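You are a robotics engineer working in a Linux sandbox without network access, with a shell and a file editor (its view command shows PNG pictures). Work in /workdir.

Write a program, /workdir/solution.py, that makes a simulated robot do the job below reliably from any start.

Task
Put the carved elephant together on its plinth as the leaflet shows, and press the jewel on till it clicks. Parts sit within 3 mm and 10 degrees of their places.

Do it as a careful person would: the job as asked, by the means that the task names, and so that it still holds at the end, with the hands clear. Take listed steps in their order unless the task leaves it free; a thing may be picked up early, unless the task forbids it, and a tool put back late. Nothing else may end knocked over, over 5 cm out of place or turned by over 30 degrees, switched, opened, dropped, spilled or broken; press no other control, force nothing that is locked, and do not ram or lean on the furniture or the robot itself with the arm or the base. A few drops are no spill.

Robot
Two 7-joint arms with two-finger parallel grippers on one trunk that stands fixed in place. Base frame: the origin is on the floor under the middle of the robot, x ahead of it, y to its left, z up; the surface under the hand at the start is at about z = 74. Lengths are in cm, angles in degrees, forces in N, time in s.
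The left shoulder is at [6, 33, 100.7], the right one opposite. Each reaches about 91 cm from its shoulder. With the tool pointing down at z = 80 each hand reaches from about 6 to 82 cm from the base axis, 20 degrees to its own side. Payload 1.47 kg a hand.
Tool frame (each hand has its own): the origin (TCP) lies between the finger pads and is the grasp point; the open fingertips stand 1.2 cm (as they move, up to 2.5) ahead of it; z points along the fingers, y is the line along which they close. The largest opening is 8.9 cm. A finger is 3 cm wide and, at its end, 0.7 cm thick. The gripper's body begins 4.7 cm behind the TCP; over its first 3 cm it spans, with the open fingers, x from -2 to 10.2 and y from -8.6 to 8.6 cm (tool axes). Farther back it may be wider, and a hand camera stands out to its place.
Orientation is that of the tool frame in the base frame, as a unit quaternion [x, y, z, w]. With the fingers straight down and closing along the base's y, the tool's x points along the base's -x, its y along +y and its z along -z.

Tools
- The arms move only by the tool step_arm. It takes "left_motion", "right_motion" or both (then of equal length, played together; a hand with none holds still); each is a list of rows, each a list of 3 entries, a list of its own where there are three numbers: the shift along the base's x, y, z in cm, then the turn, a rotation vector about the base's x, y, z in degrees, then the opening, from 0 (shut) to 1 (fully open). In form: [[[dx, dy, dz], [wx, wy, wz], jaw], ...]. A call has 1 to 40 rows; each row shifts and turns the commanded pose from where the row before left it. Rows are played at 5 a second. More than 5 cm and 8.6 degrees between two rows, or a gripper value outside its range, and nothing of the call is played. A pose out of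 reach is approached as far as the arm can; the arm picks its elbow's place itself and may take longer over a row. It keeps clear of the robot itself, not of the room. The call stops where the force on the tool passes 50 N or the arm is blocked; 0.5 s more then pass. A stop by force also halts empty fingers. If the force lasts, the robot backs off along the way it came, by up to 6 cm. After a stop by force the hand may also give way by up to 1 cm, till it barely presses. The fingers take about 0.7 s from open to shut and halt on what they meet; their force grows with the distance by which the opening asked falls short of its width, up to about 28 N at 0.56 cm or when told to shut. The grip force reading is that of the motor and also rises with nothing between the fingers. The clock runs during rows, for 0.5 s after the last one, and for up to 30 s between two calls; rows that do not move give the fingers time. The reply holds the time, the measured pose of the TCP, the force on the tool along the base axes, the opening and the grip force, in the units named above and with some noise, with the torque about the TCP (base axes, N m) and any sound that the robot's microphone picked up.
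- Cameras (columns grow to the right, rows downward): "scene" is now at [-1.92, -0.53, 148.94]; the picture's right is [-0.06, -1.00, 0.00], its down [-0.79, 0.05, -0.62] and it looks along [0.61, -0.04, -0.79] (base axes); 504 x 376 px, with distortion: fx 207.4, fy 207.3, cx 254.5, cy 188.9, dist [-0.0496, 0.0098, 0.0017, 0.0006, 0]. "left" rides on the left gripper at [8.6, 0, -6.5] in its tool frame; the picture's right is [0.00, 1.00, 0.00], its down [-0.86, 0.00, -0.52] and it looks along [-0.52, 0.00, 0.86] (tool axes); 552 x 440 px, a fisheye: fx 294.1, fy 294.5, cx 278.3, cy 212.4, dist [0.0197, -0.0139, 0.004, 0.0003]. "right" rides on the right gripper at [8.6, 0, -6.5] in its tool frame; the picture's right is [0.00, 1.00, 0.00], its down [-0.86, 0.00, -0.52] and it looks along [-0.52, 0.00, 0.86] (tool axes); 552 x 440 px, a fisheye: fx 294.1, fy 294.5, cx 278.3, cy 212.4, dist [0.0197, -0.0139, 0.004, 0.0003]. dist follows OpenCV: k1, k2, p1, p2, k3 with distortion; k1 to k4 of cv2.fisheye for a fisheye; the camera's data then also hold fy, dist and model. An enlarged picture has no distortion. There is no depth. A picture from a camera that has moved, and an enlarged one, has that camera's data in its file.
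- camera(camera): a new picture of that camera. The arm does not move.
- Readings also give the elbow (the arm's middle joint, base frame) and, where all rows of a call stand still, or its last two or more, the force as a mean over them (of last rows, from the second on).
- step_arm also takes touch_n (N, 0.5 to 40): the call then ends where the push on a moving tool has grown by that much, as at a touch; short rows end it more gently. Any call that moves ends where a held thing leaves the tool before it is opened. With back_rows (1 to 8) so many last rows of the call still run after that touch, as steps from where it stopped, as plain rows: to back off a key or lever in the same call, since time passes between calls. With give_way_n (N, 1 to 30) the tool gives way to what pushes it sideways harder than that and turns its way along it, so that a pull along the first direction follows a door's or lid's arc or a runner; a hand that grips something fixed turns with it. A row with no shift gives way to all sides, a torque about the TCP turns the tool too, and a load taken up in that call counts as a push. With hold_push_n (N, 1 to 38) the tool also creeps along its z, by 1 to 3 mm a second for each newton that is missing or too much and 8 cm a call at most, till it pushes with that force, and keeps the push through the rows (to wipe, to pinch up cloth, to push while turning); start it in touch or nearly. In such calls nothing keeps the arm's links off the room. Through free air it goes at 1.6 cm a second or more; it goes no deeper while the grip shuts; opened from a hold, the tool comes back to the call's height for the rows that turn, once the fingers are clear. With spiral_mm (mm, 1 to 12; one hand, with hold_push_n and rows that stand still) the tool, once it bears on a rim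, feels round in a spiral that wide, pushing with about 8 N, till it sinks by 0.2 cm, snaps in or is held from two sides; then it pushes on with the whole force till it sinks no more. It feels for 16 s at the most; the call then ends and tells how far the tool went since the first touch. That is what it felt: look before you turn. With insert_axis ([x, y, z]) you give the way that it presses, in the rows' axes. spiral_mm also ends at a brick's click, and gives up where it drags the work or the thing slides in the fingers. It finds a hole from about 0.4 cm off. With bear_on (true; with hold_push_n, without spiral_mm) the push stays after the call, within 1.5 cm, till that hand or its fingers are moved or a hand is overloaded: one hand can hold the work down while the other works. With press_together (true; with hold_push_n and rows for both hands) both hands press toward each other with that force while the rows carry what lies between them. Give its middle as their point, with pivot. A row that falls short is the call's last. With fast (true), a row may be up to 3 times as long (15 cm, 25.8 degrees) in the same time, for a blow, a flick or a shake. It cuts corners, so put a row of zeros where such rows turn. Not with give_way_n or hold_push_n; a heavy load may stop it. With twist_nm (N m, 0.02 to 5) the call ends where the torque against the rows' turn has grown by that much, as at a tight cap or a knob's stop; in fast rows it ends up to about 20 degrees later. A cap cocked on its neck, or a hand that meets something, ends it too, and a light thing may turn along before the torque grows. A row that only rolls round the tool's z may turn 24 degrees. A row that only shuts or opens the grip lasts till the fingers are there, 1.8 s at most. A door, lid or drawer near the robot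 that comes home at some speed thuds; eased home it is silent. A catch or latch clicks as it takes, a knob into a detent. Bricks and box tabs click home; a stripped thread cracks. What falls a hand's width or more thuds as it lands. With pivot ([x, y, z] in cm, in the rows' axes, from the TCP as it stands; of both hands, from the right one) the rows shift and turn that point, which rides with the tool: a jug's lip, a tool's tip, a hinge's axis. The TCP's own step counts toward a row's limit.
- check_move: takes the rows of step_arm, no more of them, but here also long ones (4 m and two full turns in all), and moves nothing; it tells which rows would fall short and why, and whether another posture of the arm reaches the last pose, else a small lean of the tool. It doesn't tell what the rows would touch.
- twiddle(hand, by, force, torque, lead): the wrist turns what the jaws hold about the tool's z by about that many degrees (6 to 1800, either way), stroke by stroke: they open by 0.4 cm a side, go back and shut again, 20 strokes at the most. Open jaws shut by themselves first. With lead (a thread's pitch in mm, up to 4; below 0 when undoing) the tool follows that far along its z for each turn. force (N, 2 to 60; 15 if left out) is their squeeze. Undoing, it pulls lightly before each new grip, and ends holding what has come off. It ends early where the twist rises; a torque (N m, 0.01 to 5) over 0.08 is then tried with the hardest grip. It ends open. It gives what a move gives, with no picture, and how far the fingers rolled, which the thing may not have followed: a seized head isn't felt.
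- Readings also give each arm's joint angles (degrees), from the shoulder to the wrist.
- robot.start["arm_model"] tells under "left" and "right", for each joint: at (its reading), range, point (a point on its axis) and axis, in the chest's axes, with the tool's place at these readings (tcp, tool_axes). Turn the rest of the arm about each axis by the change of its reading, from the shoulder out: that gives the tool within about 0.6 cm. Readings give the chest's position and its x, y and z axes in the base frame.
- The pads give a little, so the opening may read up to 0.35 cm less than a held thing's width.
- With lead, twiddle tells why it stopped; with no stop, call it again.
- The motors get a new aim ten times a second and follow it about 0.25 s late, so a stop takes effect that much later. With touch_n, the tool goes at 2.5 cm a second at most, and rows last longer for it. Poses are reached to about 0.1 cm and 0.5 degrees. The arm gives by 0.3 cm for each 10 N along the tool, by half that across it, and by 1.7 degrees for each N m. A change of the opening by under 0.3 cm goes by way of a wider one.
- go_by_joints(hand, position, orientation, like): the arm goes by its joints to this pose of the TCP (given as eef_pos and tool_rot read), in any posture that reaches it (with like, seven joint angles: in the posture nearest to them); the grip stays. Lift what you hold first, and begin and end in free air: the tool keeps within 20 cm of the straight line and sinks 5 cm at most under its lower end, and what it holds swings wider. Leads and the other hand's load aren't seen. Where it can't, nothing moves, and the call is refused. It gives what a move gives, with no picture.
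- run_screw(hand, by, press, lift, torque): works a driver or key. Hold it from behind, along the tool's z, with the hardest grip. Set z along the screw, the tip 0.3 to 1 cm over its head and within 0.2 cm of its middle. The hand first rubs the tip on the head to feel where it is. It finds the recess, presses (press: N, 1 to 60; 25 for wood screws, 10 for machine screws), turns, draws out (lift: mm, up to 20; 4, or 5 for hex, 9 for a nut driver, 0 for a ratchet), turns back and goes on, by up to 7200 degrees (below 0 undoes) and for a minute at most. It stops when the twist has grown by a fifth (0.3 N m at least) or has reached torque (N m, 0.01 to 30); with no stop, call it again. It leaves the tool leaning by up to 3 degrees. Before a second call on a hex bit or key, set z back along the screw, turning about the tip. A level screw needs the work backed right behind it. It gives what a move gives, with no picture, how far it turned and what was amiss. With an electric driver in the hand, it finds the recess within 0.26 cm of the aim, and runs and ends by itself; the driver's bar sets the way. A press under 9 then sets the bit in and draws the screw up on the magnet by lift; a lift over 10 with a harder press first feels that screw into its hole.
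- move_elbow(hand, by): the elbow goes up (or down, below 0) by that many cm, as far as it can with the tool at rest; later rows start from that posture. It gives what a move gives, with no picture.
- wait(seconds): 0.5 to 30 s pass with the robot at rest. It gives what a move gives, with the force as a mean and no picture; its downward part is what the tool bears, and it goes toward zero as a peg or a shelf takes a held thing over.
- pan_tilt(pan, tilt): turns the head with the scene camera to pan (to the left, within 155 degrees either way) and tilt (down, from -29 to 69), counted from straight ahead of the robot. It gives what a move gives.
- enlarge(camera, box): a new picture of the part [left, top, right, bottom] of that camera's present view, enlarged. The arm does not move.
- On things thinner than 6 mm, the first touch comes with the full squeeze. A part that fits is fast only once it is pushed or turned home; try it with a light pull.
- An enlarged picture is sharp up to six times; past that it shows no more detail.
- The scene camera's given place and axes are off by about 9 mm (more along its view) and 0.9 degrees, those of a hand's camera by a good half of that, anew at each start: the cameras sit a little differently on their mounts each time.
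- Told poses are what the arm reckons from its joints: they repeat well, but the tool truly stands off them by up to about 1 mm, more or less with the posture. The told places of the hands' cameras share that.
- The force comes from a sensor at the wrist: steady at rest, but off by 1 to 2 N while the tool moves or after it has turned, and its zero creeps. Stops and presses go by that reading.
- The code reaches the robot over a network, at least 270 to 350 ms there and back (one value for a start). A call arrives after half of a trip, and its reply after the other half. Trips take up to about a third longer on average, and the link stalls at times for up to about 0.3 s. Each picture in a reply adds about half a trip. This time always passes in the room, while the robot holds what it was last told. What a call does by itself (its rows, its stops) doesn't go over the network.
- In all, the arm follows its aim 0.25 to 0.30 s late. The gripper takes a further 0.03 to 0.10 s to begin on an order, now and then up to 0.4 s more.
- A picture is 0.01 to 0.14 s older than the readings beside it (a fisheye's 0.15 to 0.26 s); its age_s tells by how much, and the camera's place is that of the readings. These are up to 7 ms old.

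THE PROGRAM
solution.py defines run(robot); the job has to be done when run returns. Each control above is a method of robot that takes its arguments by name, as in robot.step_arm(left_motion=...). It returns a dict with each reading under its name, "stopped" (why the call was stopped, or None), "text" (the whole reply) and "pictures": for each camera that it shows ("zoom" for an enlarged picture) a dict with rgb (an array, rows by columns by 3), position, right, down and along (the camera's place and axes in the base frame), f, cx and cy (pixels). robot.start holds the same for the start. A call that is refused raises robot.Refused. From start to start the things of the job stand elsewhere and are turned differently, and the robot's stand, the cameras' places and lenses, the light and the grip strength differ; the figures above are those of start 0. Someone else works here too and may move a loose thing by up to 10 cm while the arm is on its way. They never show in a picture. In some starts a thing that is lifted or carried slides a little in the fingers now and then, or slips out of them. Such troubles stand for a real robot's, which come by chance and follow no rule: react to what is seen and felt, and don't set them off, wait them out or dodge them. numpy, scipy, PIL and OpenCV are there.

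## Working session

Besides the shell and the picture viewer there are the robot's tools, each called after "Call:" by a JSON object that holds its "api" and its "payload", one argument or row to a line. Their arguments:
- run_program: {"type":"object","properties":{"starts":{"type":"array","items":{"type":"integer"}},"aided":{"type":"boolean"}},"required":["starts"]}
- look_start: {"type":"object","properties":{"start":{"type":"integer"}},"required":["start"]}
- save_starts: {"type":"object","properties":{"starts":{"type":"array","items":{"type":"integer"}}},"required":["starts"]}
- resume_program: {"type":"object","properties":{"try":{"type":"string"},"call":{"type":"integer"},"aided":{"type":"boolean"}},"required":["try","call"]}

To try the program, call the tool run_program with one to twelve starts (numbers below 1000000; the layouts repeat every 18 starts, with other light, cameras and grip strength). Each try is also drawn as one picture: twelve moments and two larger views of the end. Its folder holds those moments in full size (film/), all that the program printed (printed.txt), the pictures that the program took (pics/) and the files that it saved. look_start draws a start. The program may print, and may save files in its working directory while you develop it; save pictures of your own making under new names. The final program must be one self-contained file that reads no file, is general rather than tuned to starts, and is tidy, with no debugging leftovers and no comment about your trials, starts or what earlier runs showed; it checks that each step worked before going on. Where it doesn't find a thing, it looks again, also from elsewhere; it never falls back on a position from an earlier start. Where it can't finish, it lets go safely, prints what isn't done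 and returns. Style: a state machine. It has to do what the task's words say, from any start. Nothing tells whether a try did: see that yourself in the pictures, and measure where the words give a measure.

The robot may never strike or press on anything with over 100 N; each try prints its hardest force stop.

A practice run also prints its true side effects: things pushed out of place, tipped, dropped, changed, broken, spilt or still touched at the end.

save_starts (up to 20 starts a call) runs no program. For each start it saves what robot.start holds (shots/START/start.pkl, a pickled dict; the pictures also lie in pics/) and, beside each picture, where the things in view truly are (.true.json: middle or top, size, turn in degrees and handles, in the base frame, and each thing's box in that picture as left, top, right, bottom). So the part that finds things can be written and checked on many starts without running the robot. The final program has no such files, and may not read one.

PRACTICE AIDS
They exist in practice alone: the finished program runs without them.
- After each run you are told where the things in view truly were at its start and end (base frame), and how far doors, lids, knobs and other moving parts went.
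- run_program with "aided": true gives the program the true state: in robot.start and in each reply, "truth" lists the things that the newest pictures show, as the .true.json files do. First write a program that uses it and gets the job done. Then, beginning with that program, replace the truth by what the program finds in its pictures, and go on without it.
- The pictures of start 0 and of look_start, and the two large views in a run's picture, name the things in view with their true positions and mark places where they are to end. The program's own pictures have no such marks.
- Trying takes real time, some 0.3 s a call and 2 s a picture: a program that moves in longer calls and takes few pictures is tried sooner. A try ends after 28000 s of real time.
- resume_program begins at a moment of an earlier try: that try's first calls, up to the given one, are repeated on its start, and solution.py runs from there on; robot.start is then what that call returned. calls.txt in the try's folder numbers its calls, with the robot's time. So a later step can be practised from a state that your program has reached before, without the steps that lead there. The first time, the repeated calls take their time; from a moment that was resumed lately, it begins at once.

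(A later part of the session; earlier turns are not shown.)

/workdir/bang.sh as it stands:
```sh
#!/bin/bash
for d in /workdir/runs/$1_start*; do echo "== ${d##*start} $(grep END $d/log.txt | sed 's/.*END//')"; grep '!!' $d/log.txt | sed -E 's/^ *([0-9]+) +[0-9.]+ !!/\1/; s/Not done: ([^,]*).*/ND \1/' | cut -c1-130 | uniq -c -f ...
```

Call:
{"api": "run_program", "payload": {
  "starts": [86,74,77,94,81,82,73,61],
  "aided": true
}}

```text
start 86: the program ran to its end; ended at 1726 s after 905 calls; force stops 0; side effects: none; picture: runs/031_start86/film.png
truly, at the start (base frame, cm): oval plinth middle [63.4, -6.6, 74.9], turned -91.0 degrees; elephant leg middle [70.1, 6.3, 77.2], turned 93.0 degrees; elephant leg middle [39.7, 5.9, 77.2], turned -80.0 degrees; elephant leg middle [64.4, 8.1, 77.2], turned -172.0 degrees; elephant leg middle [75.6, 29.5, 77.2], turned 28.0 degrees; elephant body middle [51.2, 32.7, 77.9], turned -153.0 degrees; elephant head middle [66.2, -26.4, 77.0], turned -116.0 degrees; elephant ear middle [51.5, -21.7, 78.1], turned 105.0 degrees; elephant ear middle [53.2, -28.0, 78.1], turned 105.0 degrees; elephant tail middle [66.2, -47.9, 74.5], turned -135.0 degrees; wooden tusk middle [74.3, -38.5, 75.7], turned -89.0 degrees; wooden tusk middle [79.2, -38.3, 75.7], turned -89.0 degrees; saddle middle [52.8, 20.6, 76.2], turned -142.0 degrees; lotus cup middle [48.2, 7.1, 75.5], turned 121.0 degrees; flame jewel middle [42.7, -19.1, 75.7], turned -137.0 degrees; ear holder middle [53.2, -28.1, 76.6], turned -75.0 degrees
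truly, at the end (base frame, cm): oval plinth middle [63.4, -6.7, 74.9], turned -91.0 degrees; elephant leg middle [65.0, -3.7, 78.0], turned 46.0 degrees; elephant leg middle [64.8, -9.7, 78.0], turned 8.0 degrees; elephant leg middle [61.8, -9.7, 78.0], turned -144.0 degrees; elephant leg middle [61.9, -3.7, 78.0], turned 42.0 degrees; elephant body middle [63.4, -4.8, 84.3], turned 89.0 degrees; elephant head middle [63.6, 3.3, 85.6], turned 88.0 degrees; elephant ear middle [61.1, 1.0, 85.8], turned 89.0 degrees; elephant ear middle [66.0, 0.8, 85.8], turned -93.0 degrees; elephant tail middle [63.2, -12.0, 84.2], turned 89.0 degrees; wooden tusk middle [61.1, 5.2, 83.6], turned -152.0 degrees; wooden tusk middle [66.3, 5.0, 83.6], turned -32.0 degrees; saddle middle [63.4, -6.8, 85.1], turned 88.0 degrees; lotus cup middle [63.4, -6.7, 88.8], turned 178.0 degrees; flame jewel middle [63.4, -6.7, 91.1], turned 11.0 degrees; ear holder middle [53.2, -28.1, 76.6], turned -75.0 degrees
The elephant is together and the jewel has clicked.

start 74: the program ran to its end; ended at 1493 s after 858 calls; force stops 0; side effects: none; picture: runs/031_start74/film.png
truly, at the start (base frame, cm): oval plinth middle [54.4, -8.0, 74.9], turned -176.0 degrees; elephant leg middle [51.4, 24.8, 77.2], turned -9.0 degrees; elephant leg middle [72.0, 11.0, 77.2], turned 140.0 degrees; elephant leg middle [40.0, 13.2, 77.2], turned 0.0 degrees; elephant leg middle [42.3, 4.0, 77.2], turned -92.0 degrees; elephant body middle [51.4, 11.1, 77.9], turned 92.0 degrees; elephant head middle [61.1, -28.8, 77.0], turned -78.0 degrees; elephant ear middle [43.5, -28.0, 78.1], turned 97.0 degrees; elephant ear middle [44.3, -34.6, 78.1], turned 97.0 degrees; elephant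 tail middle [37.4, -46.8, 74.5], turned 178.0 degrees; wooden tusk middle [57.1, -49.2, 75.7], turned -81.0 degrees; wooden tusk middle [62.0, -48.4, 75.7], turned -81.0 degrees; saddle middle [38.6, -7.6, 76.2], turned 5.0 degrees; lotus cup middle [33.8, -18.2, 75.5], turned -40.0 degrees; flame jewel middle [34.2, -31.9, 75.7], turned 178.0 degrees; ear holder middle [44.2, -34.6, 76.6], turned -83.0 degrees
truly, at the end (base frame, cm): oval plinth middle [54.5, -8.0, 74.9], turned -176.0 degrees; elephant leg middle [51.5, -9.7, 78.0], turned 130.0 degrees; elephant leg middle [51.4, -6.7, 78.0], turned 70.0 degrees; elephant leg middle [57.5, -9.4, 78.0], turned -55.0 degrees; elephant leg middle [57.4, -6.4, 78.0], turned 17.0 degrees; elephant body middle [52.6, -8.2, 84.3], turned -177.0 degrees; elephant head middle [44.5, -8.6, 85.6], turned -177.0 degrees; elephant ear middle [47.0, -10.9, 85.8], turned -176.0 degrees; elephant ear middle [46.7, -6.0, 85.8], turned 3.0 degrees; elephant tail middle [59.8, -7.8, 84.2], turned -177.0 degrees; wooden tusk middle [42.9, -11.3, 83.6], turned -58.0 degrees; wooden tusk middle [42.6, -6.1, 83.6], turned 65.0 degrees; saddle middle [54.5, -8.1, 85.1], turned -177.0 degrees; lotus cup middle [54.5, -8.0, 88.8], turned 93.0 degrees; flame jewel middle [54.5, -8.0, 91.1], turned 17.0 degrees; ear holder middle [44.3, -34.6, 76.6], turned -83.0 degrees
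The elephant is together and the jewel has clicked.

start 77: the program ran to its end; ended at 1486 s after 871 calls; force stops 0; side effects: none; picture: runs/031_start77/film.png
truly, at the start (base frame, cm): oval plinth middle [69.3, -18.6, 74.9], turned 21.0 degrees; elephant leg middle [61.7, -5.5, 77.2], turned -121.0 degrees; elephant leg middle [61.3, 9.1, 77.2], turned -151.0 degrees; elephant leg middle [68.8, -3.7, 77.2], turned 40.0 degrees; elephant leg middle [87.5, 14.7, 77.2], turned 39.0 degrees; elephant body middle [52.3, -3.6, 77.9], turned -85.0 degrees; elephant head middle [74.5, -35.9, 77.0], turned -112.0 degrees; elephant ear middle [61.3, -35.7, 78.1], turned 94.0 degrees; elephant ear middle [61.7, -42.3, 78.1], turned 94.0 degrees; elephant tail middle [62.7, -27.1, 74.5], turned 137.0 degrees; wooden tusk middle [76.2, -47.0, 75.7], turned -99.0 degrees; wooden tusk middle [81.2, -47.7, 75.7], turned -99.0 degrees; saddle middle [61.1, 19.0, 76.2], turned -92.0 degrees; lotus cup middle [47.4, -37.2, 75.5], turned -120.0 degrees; flame jewel middle [69.5, -51.4, 75.7], turned 50.0 degrees; ear holder middle [61.6, -42.3, 76.6], turned -86.0 degrees
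truly, at the end (base frame, cm): oval plinth middle [69.3, -18.6, 74.9], turned 21.0 degrees; elephant leg middle [71.5, -16.1, 78.0], turned 156.0 degrees; elephant leg middle [72.7, -18.9, 78.0], turned -85.0 degrees; elephant leg middle [67.1, -21.1, 78.0], turned 2.0 degrees; elephant leg middle [65.9, -18.3, 78.0], turned -14.0 degrees; elephant body middle [67.6, -19.3, 84.3], turned -158.0 degrees; elephant head middle [60.1, -22.3, 85.6], turned -158.0 degrees; elephant ear middle [63.1, -23.7, 85.8], turned -157.0 degrees; elephant ear middle [61.3, -19.2, 85.8], turned 22.0 degrees; elephant tail middle [74.2, -16.6, 84.2], turned -158.0 degrees; wooden tusk middle [59.4, -25.4, 83.6], turned 140.0 degrees; wooden tusk middle [57.4, -20.6, 83.6], turned -99.0 degrees; saddle middle [69.3, -18.6, 85.1], turned -158.0 degrees; lotus cup middle [69.3, -18.6, 88.8], turned -68.0 degrees; flame jewel middle [69.3, -18.6, 91.1], turned -58.0 degrees
The elephant is together and the jewel has clicked.

start 94: the program ran to its end; ended at 1697 s after 931 calls; force stops 0; side effects: none; picture: runs/031_start94/film.png
truly, at the start (base frame, cm): oval plinth middle [62.8, -5.8, 74.9], turned -81.0 degrees; elephant leg middle [80.4, 36.0, 77.2], turned 68.0 degrees; elephant leg middle [46.9, 18.1, 77.2], turned -100.0 degrees; elephant leg middle [47.4, 23.2, 77.2], turned 44.0 degrees; elephant leg middle [65.9, 10.8, 77.2], turned 100.0 degrees; elephant body middle [62.3, 23.6, 78.0], turned -105.0 degrees; elephant head middle [74.0, -22.5, 77.0], turned -104.0 degrees; elephant ear middle [60.2, -27.6, 78.1], turned 94.0 degrees; elephant ear middle [60.7, -34.1, 78.1], turned 94.0 degrees; elephant tail middle [68.9, -11.0, 75.1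], turned 179.0 degrees; wooden tusk middle [83.0, -33.5, 75.7], turned -64.0 degrees; wooden tusk middle [87.5, -31.3, 75.7], turned -64.0 degrees; saddle middle [50.1, -1.9, 76.2], turned 55.0 degrees; lotus cup middle [49.7, -17.5, 75.5], turned -54.0 degrees; flame jewel middle [52.2, -23.7, 75.7], turned 28.0 degrees; ear holder middle [60.7, -34.2, 76.6], turned -86.0 degrees
truly, at the end (base frame, cm): oval plinth middle [62.8, -5.8, 74.9], turned -81.0 degrees; elephant leg middle [60.8, -3.1, 78.0], turned -89.0 degrees; elephant leg middle [64.7, -8.6, 78.0], turned -121.0 degrees; elephant leg middle [61.8, -9.0, 78.0], turned 39.0 degrees; elephant leg middle [63.8, -2.6, 78.0], turned 64.0 degrees; elephant body middle [62.4, -4.0, 84.3], turned 100.0 degrees; elephant head middle [61.1, 4.0, 85.6], turned 100.0 degrees; elephant ear middle [59.1, 1.3, 85.8], turned 101.0 degrees; elephant ear middle [63.9, 2.2, 85.8], turned -81.0 degrees; elephant tail middle [63.7, -11.0, 84.2], turned 100.0 degrees; wooden tusk middle [58.2, 5.4, 83.6], turned -141.0 degrees; wooden tusk middle [63.3, 6.2, 83.6], turned -21.0 degrees; saddle middle [62.7, -5.8, 85.1], turned 100.0 degrees; lotus cup middle [62.7, -5.8, 88.8], turned 10.0 degrees; flame jewel middle [62.7, -5.8, 91.1], turned -37.0 degrees
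The elephant is together and the jewel has clicked.

start 81: the program ran to its end; ended at 1443 s after 826 calls; force stops 0; side effects: none; picture: runs/031_start81/film.png
truly, at the start (base frame, cm): oval plinth middle [49.9, -8.8, 74.9], turned -99.0 degrees; elephant leg middle [51.3, 12.2, 77.2], turned -169.0 degrees; elephant leg middle [53.7, 26.6, 77.2], turned 14.0 degrees; elephant leg middle [73.2, 11.3, 77.2], turned -171.0 degrees; elephant leg middle [60.5, -9.2, 77.2], turned 107.0 degrees; elephant body middle [35.7, 15.0, 77.9], turned 119.0 degrees; elephant head middle [52.6, -30.1, 77.0], turned -85.0 degrees; elephant ear middle [40.5, -32.0, 78.1], turned 74.0 degrees; elephant ear middle [38.7, -38.3, 78.1], turned 74.0 degrees; elephant tail middle [34.0, -43.9, 75.2], turned -44.0 degrees; wooden tusk middle [54.6, -51.5, 75.7], turned -77.0 degrees; wooden tusk middle [59.5, -50.4, 75.7], turned -77.0 degrees; saddle middle [35.6, -20.8, 76.2], turned 12.0 degrees; lotus cup middle [34.3, -6.5, 75.5], turned 59.0 degrees; flame jewel middle [40.9, -1.1, 75.7], turned -179.0 degrees; ear holder middle [38.7, -38.3, 76.6], turned -106.0 degrees
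truly, at the end (base frame, cm): oval plinth middle [49.9, -8.8, 74.9], turned -99.0 degrees; elephant leg middle [50.9, -12.0, 78.0], turned -103.0 degrees; elephant leg middle [47.9, -11.6, 78.0], turned 21.0 degrees; elephant leg middle [48.8, -5.6, 78.0], turned -104.0 degrees; elephant leg middle [51.8, -6.1, 78.0], turned -172.0 degrees; elephant body middle [50.1, -7.0, 84.3], turned 81.0 degrees; elephant head middle [51.4, 1.1, 85.6], turned 80.0 degrees; elephant ear middle [53.4, -1.7, 85.8], turned -101.0 degrees; elephant ear middle [48.5, -0.8, 85.8], turned 80.0 degrees; elephant tail middle [49.0, -14.0, 84.2], turned 81.0 degrees; wooden tusk middle [49.2, 3.3, 83.6], turned -161.0 degrees; wooden tusk middle [54.2, 2.4, 83.6], turned 141.0 degrees; saddle middle [49.8, -8.8, 85.1], turned 82.0 degrees; lotus cup middle [49.8, -8.8, 88.8], turned 81.0 degrees; flame jewel middle [49.8, -8.8, 91.1], turned 36.0 degrees; ear holder middle [38.6, -38.3, 76.6], turned -106.0 degrees
The elephant is together and the jewel has clicked.

start 82: the program ran to its end; ended at 808 s after 443 calls; force stops 0; side effects: none; picture: runs/031_start82/film.png
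truly, at the start (base frame, cm): oval plinth middle [68.1, -1.1, 74.9], turned 96.0 degrees; elephant leg middle [83.8, 24.6, 77.2], turned 174.0 degrees; elephant leg middle [43.4, -1.0, 77.2], turned 162.0 degrees; elephant leg middle [72.8, 25.4, 75.2], turned -89.0 degrees; elephant leg middle [72.4, 17.3, 77.2], turned 70.0 degrees; elephant body middle [53.6, 31.5, 77.9], turned 69.0 degrees; elephant head middle [70.0, -18.2, 77.0], turned -64.0 degrees; elephant ear middle [55.6, -18.6, 78.1], turned 104.0 degrees; elephant ear middle [57.1, -25.0, 78.1], turned 104.0 degrees; elephant tail middle [63.9, -32.3, 75.1], turned -12.0 degrees; wooden tusk middle [79.7, -36.7, 75.7], turned -67.0 degrees; wooden tusk middle [84.3, -34.8, 75.7], turned -67.0 degrees; saddle middle [46.4, 13.8, 76.2], turned 68.0 degrees; lotus cup middle [54.5, 4.2, 75.5], turned -125.0 degrees; flame jewel middle [45.1, -29.5, 75.7], turned 133.0 degrees; ear holder middle [57.1, -25.0, 76.6], turned -76.0 degrees
truly, at the end (base frame, cm): oval plinth middle [68.1, -1.1, 74.9], turned 96.0 degrees; elephant leg middle [66.3, 1.6, 78.0], turned -166.0 degrees; elephant leg middle [69.9, -4.0, 78.0], turned -178.0 degrees; elephant leg middle [69.3, 2.0, 78.0], turned -34.0 degrees; elephant leg middle [66.9, -4.3, 78.0], turned 90.0 degrees; elephant body middle [67.9, 0.7, 84.3], turned 96.0 degrees; elephant head middle [66.9, 8.7, 85.6], turned 99.0 degrees; elephant ear middle [55.6, -18.6, 78.1], turned 104.0 degrees; elephant ear middle [57.1, -25.0, 78.1], turned 104.0 degrees; elephant tail middle [63.9, -32.3, 75.1], turned -12.0 degrees; wooden tusk middle [64.3, 10.2, 83.8], turned 35.0 degrees; wooden tusk middle [84.2, -34.8, 75.7], turned -115.0 degrees; saddle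 middle [68.1, -1.2, 85.1], turned 96.0 degrees; lotus cup middle [54.5, 4.2, 75.5], turned -125.0 degrees; flame jewel middle [45.1, -29.5, 75.7], turned 133.0 degrees; ear holder middle [57.1, -25.0, 76.6], turned -76.0 degrees
Not done: left tusk, right tusk, left ear, right ear, tail, cup, jewel

start 73: the program ran to its end; ended at 1651 s after 931 calls; force stops 0; side effects: none; picture: runs/031_start73/film.png
truly, at the start (base frame, cm): oval plinth middle [65.5, -5.4, 74.9], turned 179.0 degrees; elephant leg middle [57.3, 17.0, 77.2], turned -148.0 degrees; elephant leg middle [60.5, 11.0, 77.2], turned 15.0 degrees; elephant leg middle [79.2, 27.2, 77.2], turned -46.0 degrees; elephant leg middle [41.8, -8.5, 77.2], turned 78.0 degrees; elephant body middle [52.0, 30.5, 77.9], turned 93.0 degrees; elephant head middle [67.8, -18.0, 77.0], turned -82.0 degrees; elephant ear middle [49.7, -19.6, 78.1], turned 122.0 degrees; elephant ear middle [53.3, -25.2, 78.1], turned 122.0 degrees; elephant tail middle [85.7, -39.0, 74.5], turned 45.0 degrees; wooden tusk middle [65.9, -41.4, 75.7], turned -102.0 degrees; wooden tusk middle [70.8, -42.4, 75.7], turned -102.0 degrees; saddle middle [42.8, -0.5, 76.2], turned -119.0 degrees; lotus cup middle [49.2, 11.4, 75.5], turned 28.0 degrees; flame jewel middle [51.5, -4.1, 75.7], turned -93.0 degrees; ear holder middle [53.2, -25.2, 76.6], turned -58.0 degrees
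truly, at the end (base frame, cm): oval plinth middle [65.5, -5.4, 74.9], turned 179.0 degrees; elephant leg middle [68.6, -3.9, 78.0], turned -178.0 degrees; elephant leg middle [62.5, -6.8, 78.0], turned -75.0 degrees; elephant leg middle [62.6, -3.8, 78.0], turned -137.0 degrees; elephant leg middle [68.4, -7.0, 78.0], turned 152.0 degrees; elephant body middle [63.7, -5.3, 84.3], turned 178.0 degrees; elephant head middle [55.5, -5.0, 85.6], turned 179.0 degrees; elephant ear middle [57.9, -7.5, 85.8], turned 179.0 degrees; elephant ear middle [58.0, -2.6, 85.8], turned -1.0 degrees; elephant tail middle [70.8, -5.5, 84.2], turned 178.0 degrees; wooden tusk middle [53.7, -7.5, 83.6], turned -58.0 degrees; wooden tusk middle [53.8, -2.4, 83.6], turned 60.0 degrees; saddle middle [65.6, -5.3, 85.1], turned 178.0 degrees; lotus cup middle [65.5, -5.3, 88.8], turned 87.0 degrees; flame jewel middle [65.5, -5.3, 91.1], turned -49.0 degrees; ear holder middle [53.1, -25.1, 76.6], turned -57.0 degrees
The elephant is together and the jewel has clicked.

start 61: the program ran to its end; ended at 1408 s after 804 calls; force stops 0; side effects: none; picture: runs/031_start61/film.png
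truly, at the start (base frame, cm): oval plinth middle [43.5, -11.7, 74.9], turned 101.0 degrees; elephant leg middle [31.2, 7.4, 77.2], turned -26.0 degrees; elephant leg middle [52.4, 19.1, 77.2], turned 149.0 degrees; elephant leg middle [66.7, 23.2, 77.2], turned 165.0 degrees; elephant leg middle [61.2, -22.7, 77.2], turned 160.0 degrees; elephant body middle [44.6, 8.1, 77.9], turned 77.0 degrees; elephant head middle [57.4, -31.9, 77.0], turned -101.0 degrees; elephant ear middle [46.7, -31.5, 78.1], turned 83.0 degrees; elephant ear middle [45.9, -38.0, 78.1], turned 83.0 degrees; elephant tail middle [72.3, -37.3, 74.5], turned 49.0 degrees; wooden tusk middle [58.2, -48.0, 75.7], turned -60.0 degrees; wooden tusk middle [62.6, -45.5, 75.7], turned -61.0 degrees; saddle middle [31.4, 0.5, 76.2], turned 74.0 degrees; lotus cup middle [57.5, -2.5, 75.5], turned 71.0 degrees; flame jewel middle [31.2, -17.3, 75.7], turned 112.0 degrees; ear holder middle [45.8, -38.0, 76.6], turned -97.0 degrees
truly, at the end (base frame, cm): oval plinth middle [43.5, -11.7, 74.9], turned 102.0 degrees; elephant leg middle [45.6, -14.3, 78.0], turned 60.0 degrees; elephant leg middle [42.7, -15.0, 78.0], turned 145.0 degrees; elephant leg middle [41.4, -9.1, 78.0], turned -3.0 degrees; elephant leg middle [44.4, -8.4, 78.0], turned -174.0 degrees; elephant body middle [43.2, -9.9, 84.3], turned 102.0 degrees; elephant head middle [41.5, -1.9, 85.6], turned 101.0 degrees; elephant ear middle [44.3, -3.7, 85.8], turned -79.0 degrees; elephant ear middle [39.5, -4.7, 85.8], turned 102.0 degrees; elephant tail middle [44.7, -16.9, 84.2], turned 102.0 degrees; wooden tusk middle [38.6, -0.7, 83.6], turned -140.0 degrees; wooden tusk middle [43.6, 0.4, 83.6], turned -18.0 degrees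; saddle middle [43.6, -11.8, 85.1], turned 102.0 degrees; lotus cup middle [43.6, -11.7, 88.8], turned 12.0 degrees; flame jewel middle [43.6, -11.7, 91.1], turned 64.0 degrees; ear holder middle [45.8, -38.0, 76.6], turned -97.0 degrees
The elephant is together and the jewel has clicked.
```

```bash
cd /workdir; ./bang.sh 031
```

```text
== 61  real 2256 cpu 362
804 The elephant is together and the jewel has clicked.
== 73  real 2722 cpu 523
2x 755 cup: its square hole is not in line with the peg; turning it on by a petal
931 The elephant is together and the jewel has clicked.
== 74  real 2444 cpu 399
2x 677 cup: its square hole is not in line with the peg; turning it on by a petal
858 The elephant is together and the jewel has clicked.
== 77  real 2392 cpu 377
467 right tusk: the tusk slipped out of the fingers
2x 713 cup: its square hole is not in line with the peg; turning it on by a petal
871 The elephant is together and the jewel has clicked.
== 81  real 2326 cpu 388
610 tail: the fingers slid off the part
823 The elephant is together and the jewel has clicked.
== 82  left tusk (real 1343 cpu 231)
 real 1345 cpu 231
441 left tusk: it is not in its seat
442 ND left tusk
== 86  real 2706 cpu 471
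2x 735 cup: its square hole is not in line with the peg; turning it on by a petal
904 The elephant is together and the jewel has clicked.
== 94  real 2583 cpu 457
635 tail: the part is not where it was
2x 660 tail: the fingers slid off the part
795 cup: the fingers did not get hold of the cup
928 The elephant is together and the jewel has clicked.
```

```bash
cd /workdir && ls src dev && wc -l src/*.py
```

```text
dev:
ba.py
dry.py
dv.py
e1.py
e2.py
e3.py
e4.py
e5.py
e6.py
ed.py
exp.py
fake.py
head_tab.py
hook.py
ld.py
lint.py
ortho0.py
picks.py
rect.py
rect2.py
slides.py
t1.py
t_arm.py
t_plan.py
t_search.py
t_stock.py
t_table.py
t_tusk.py
t_wall.py
tune.py
xlib.py

src:
10_math.py
20_models.py
25_kinds.py
30_vision.py
35_search.py
40_arm.py
50_world.py
60_rig.py
70_eyes.py
80_job.py
   247 src/10_math.py
   156 src/20_models.py
    94 src/25_kinds.py
   237 src/30_vision.py
   165 src/35_search.py
   236 src/40_arm.py
   410 src/50_world.py
   138 src/60_rig.py
   341 src/70_eyes.py
   604 src/80_job.py
  2628 total
```

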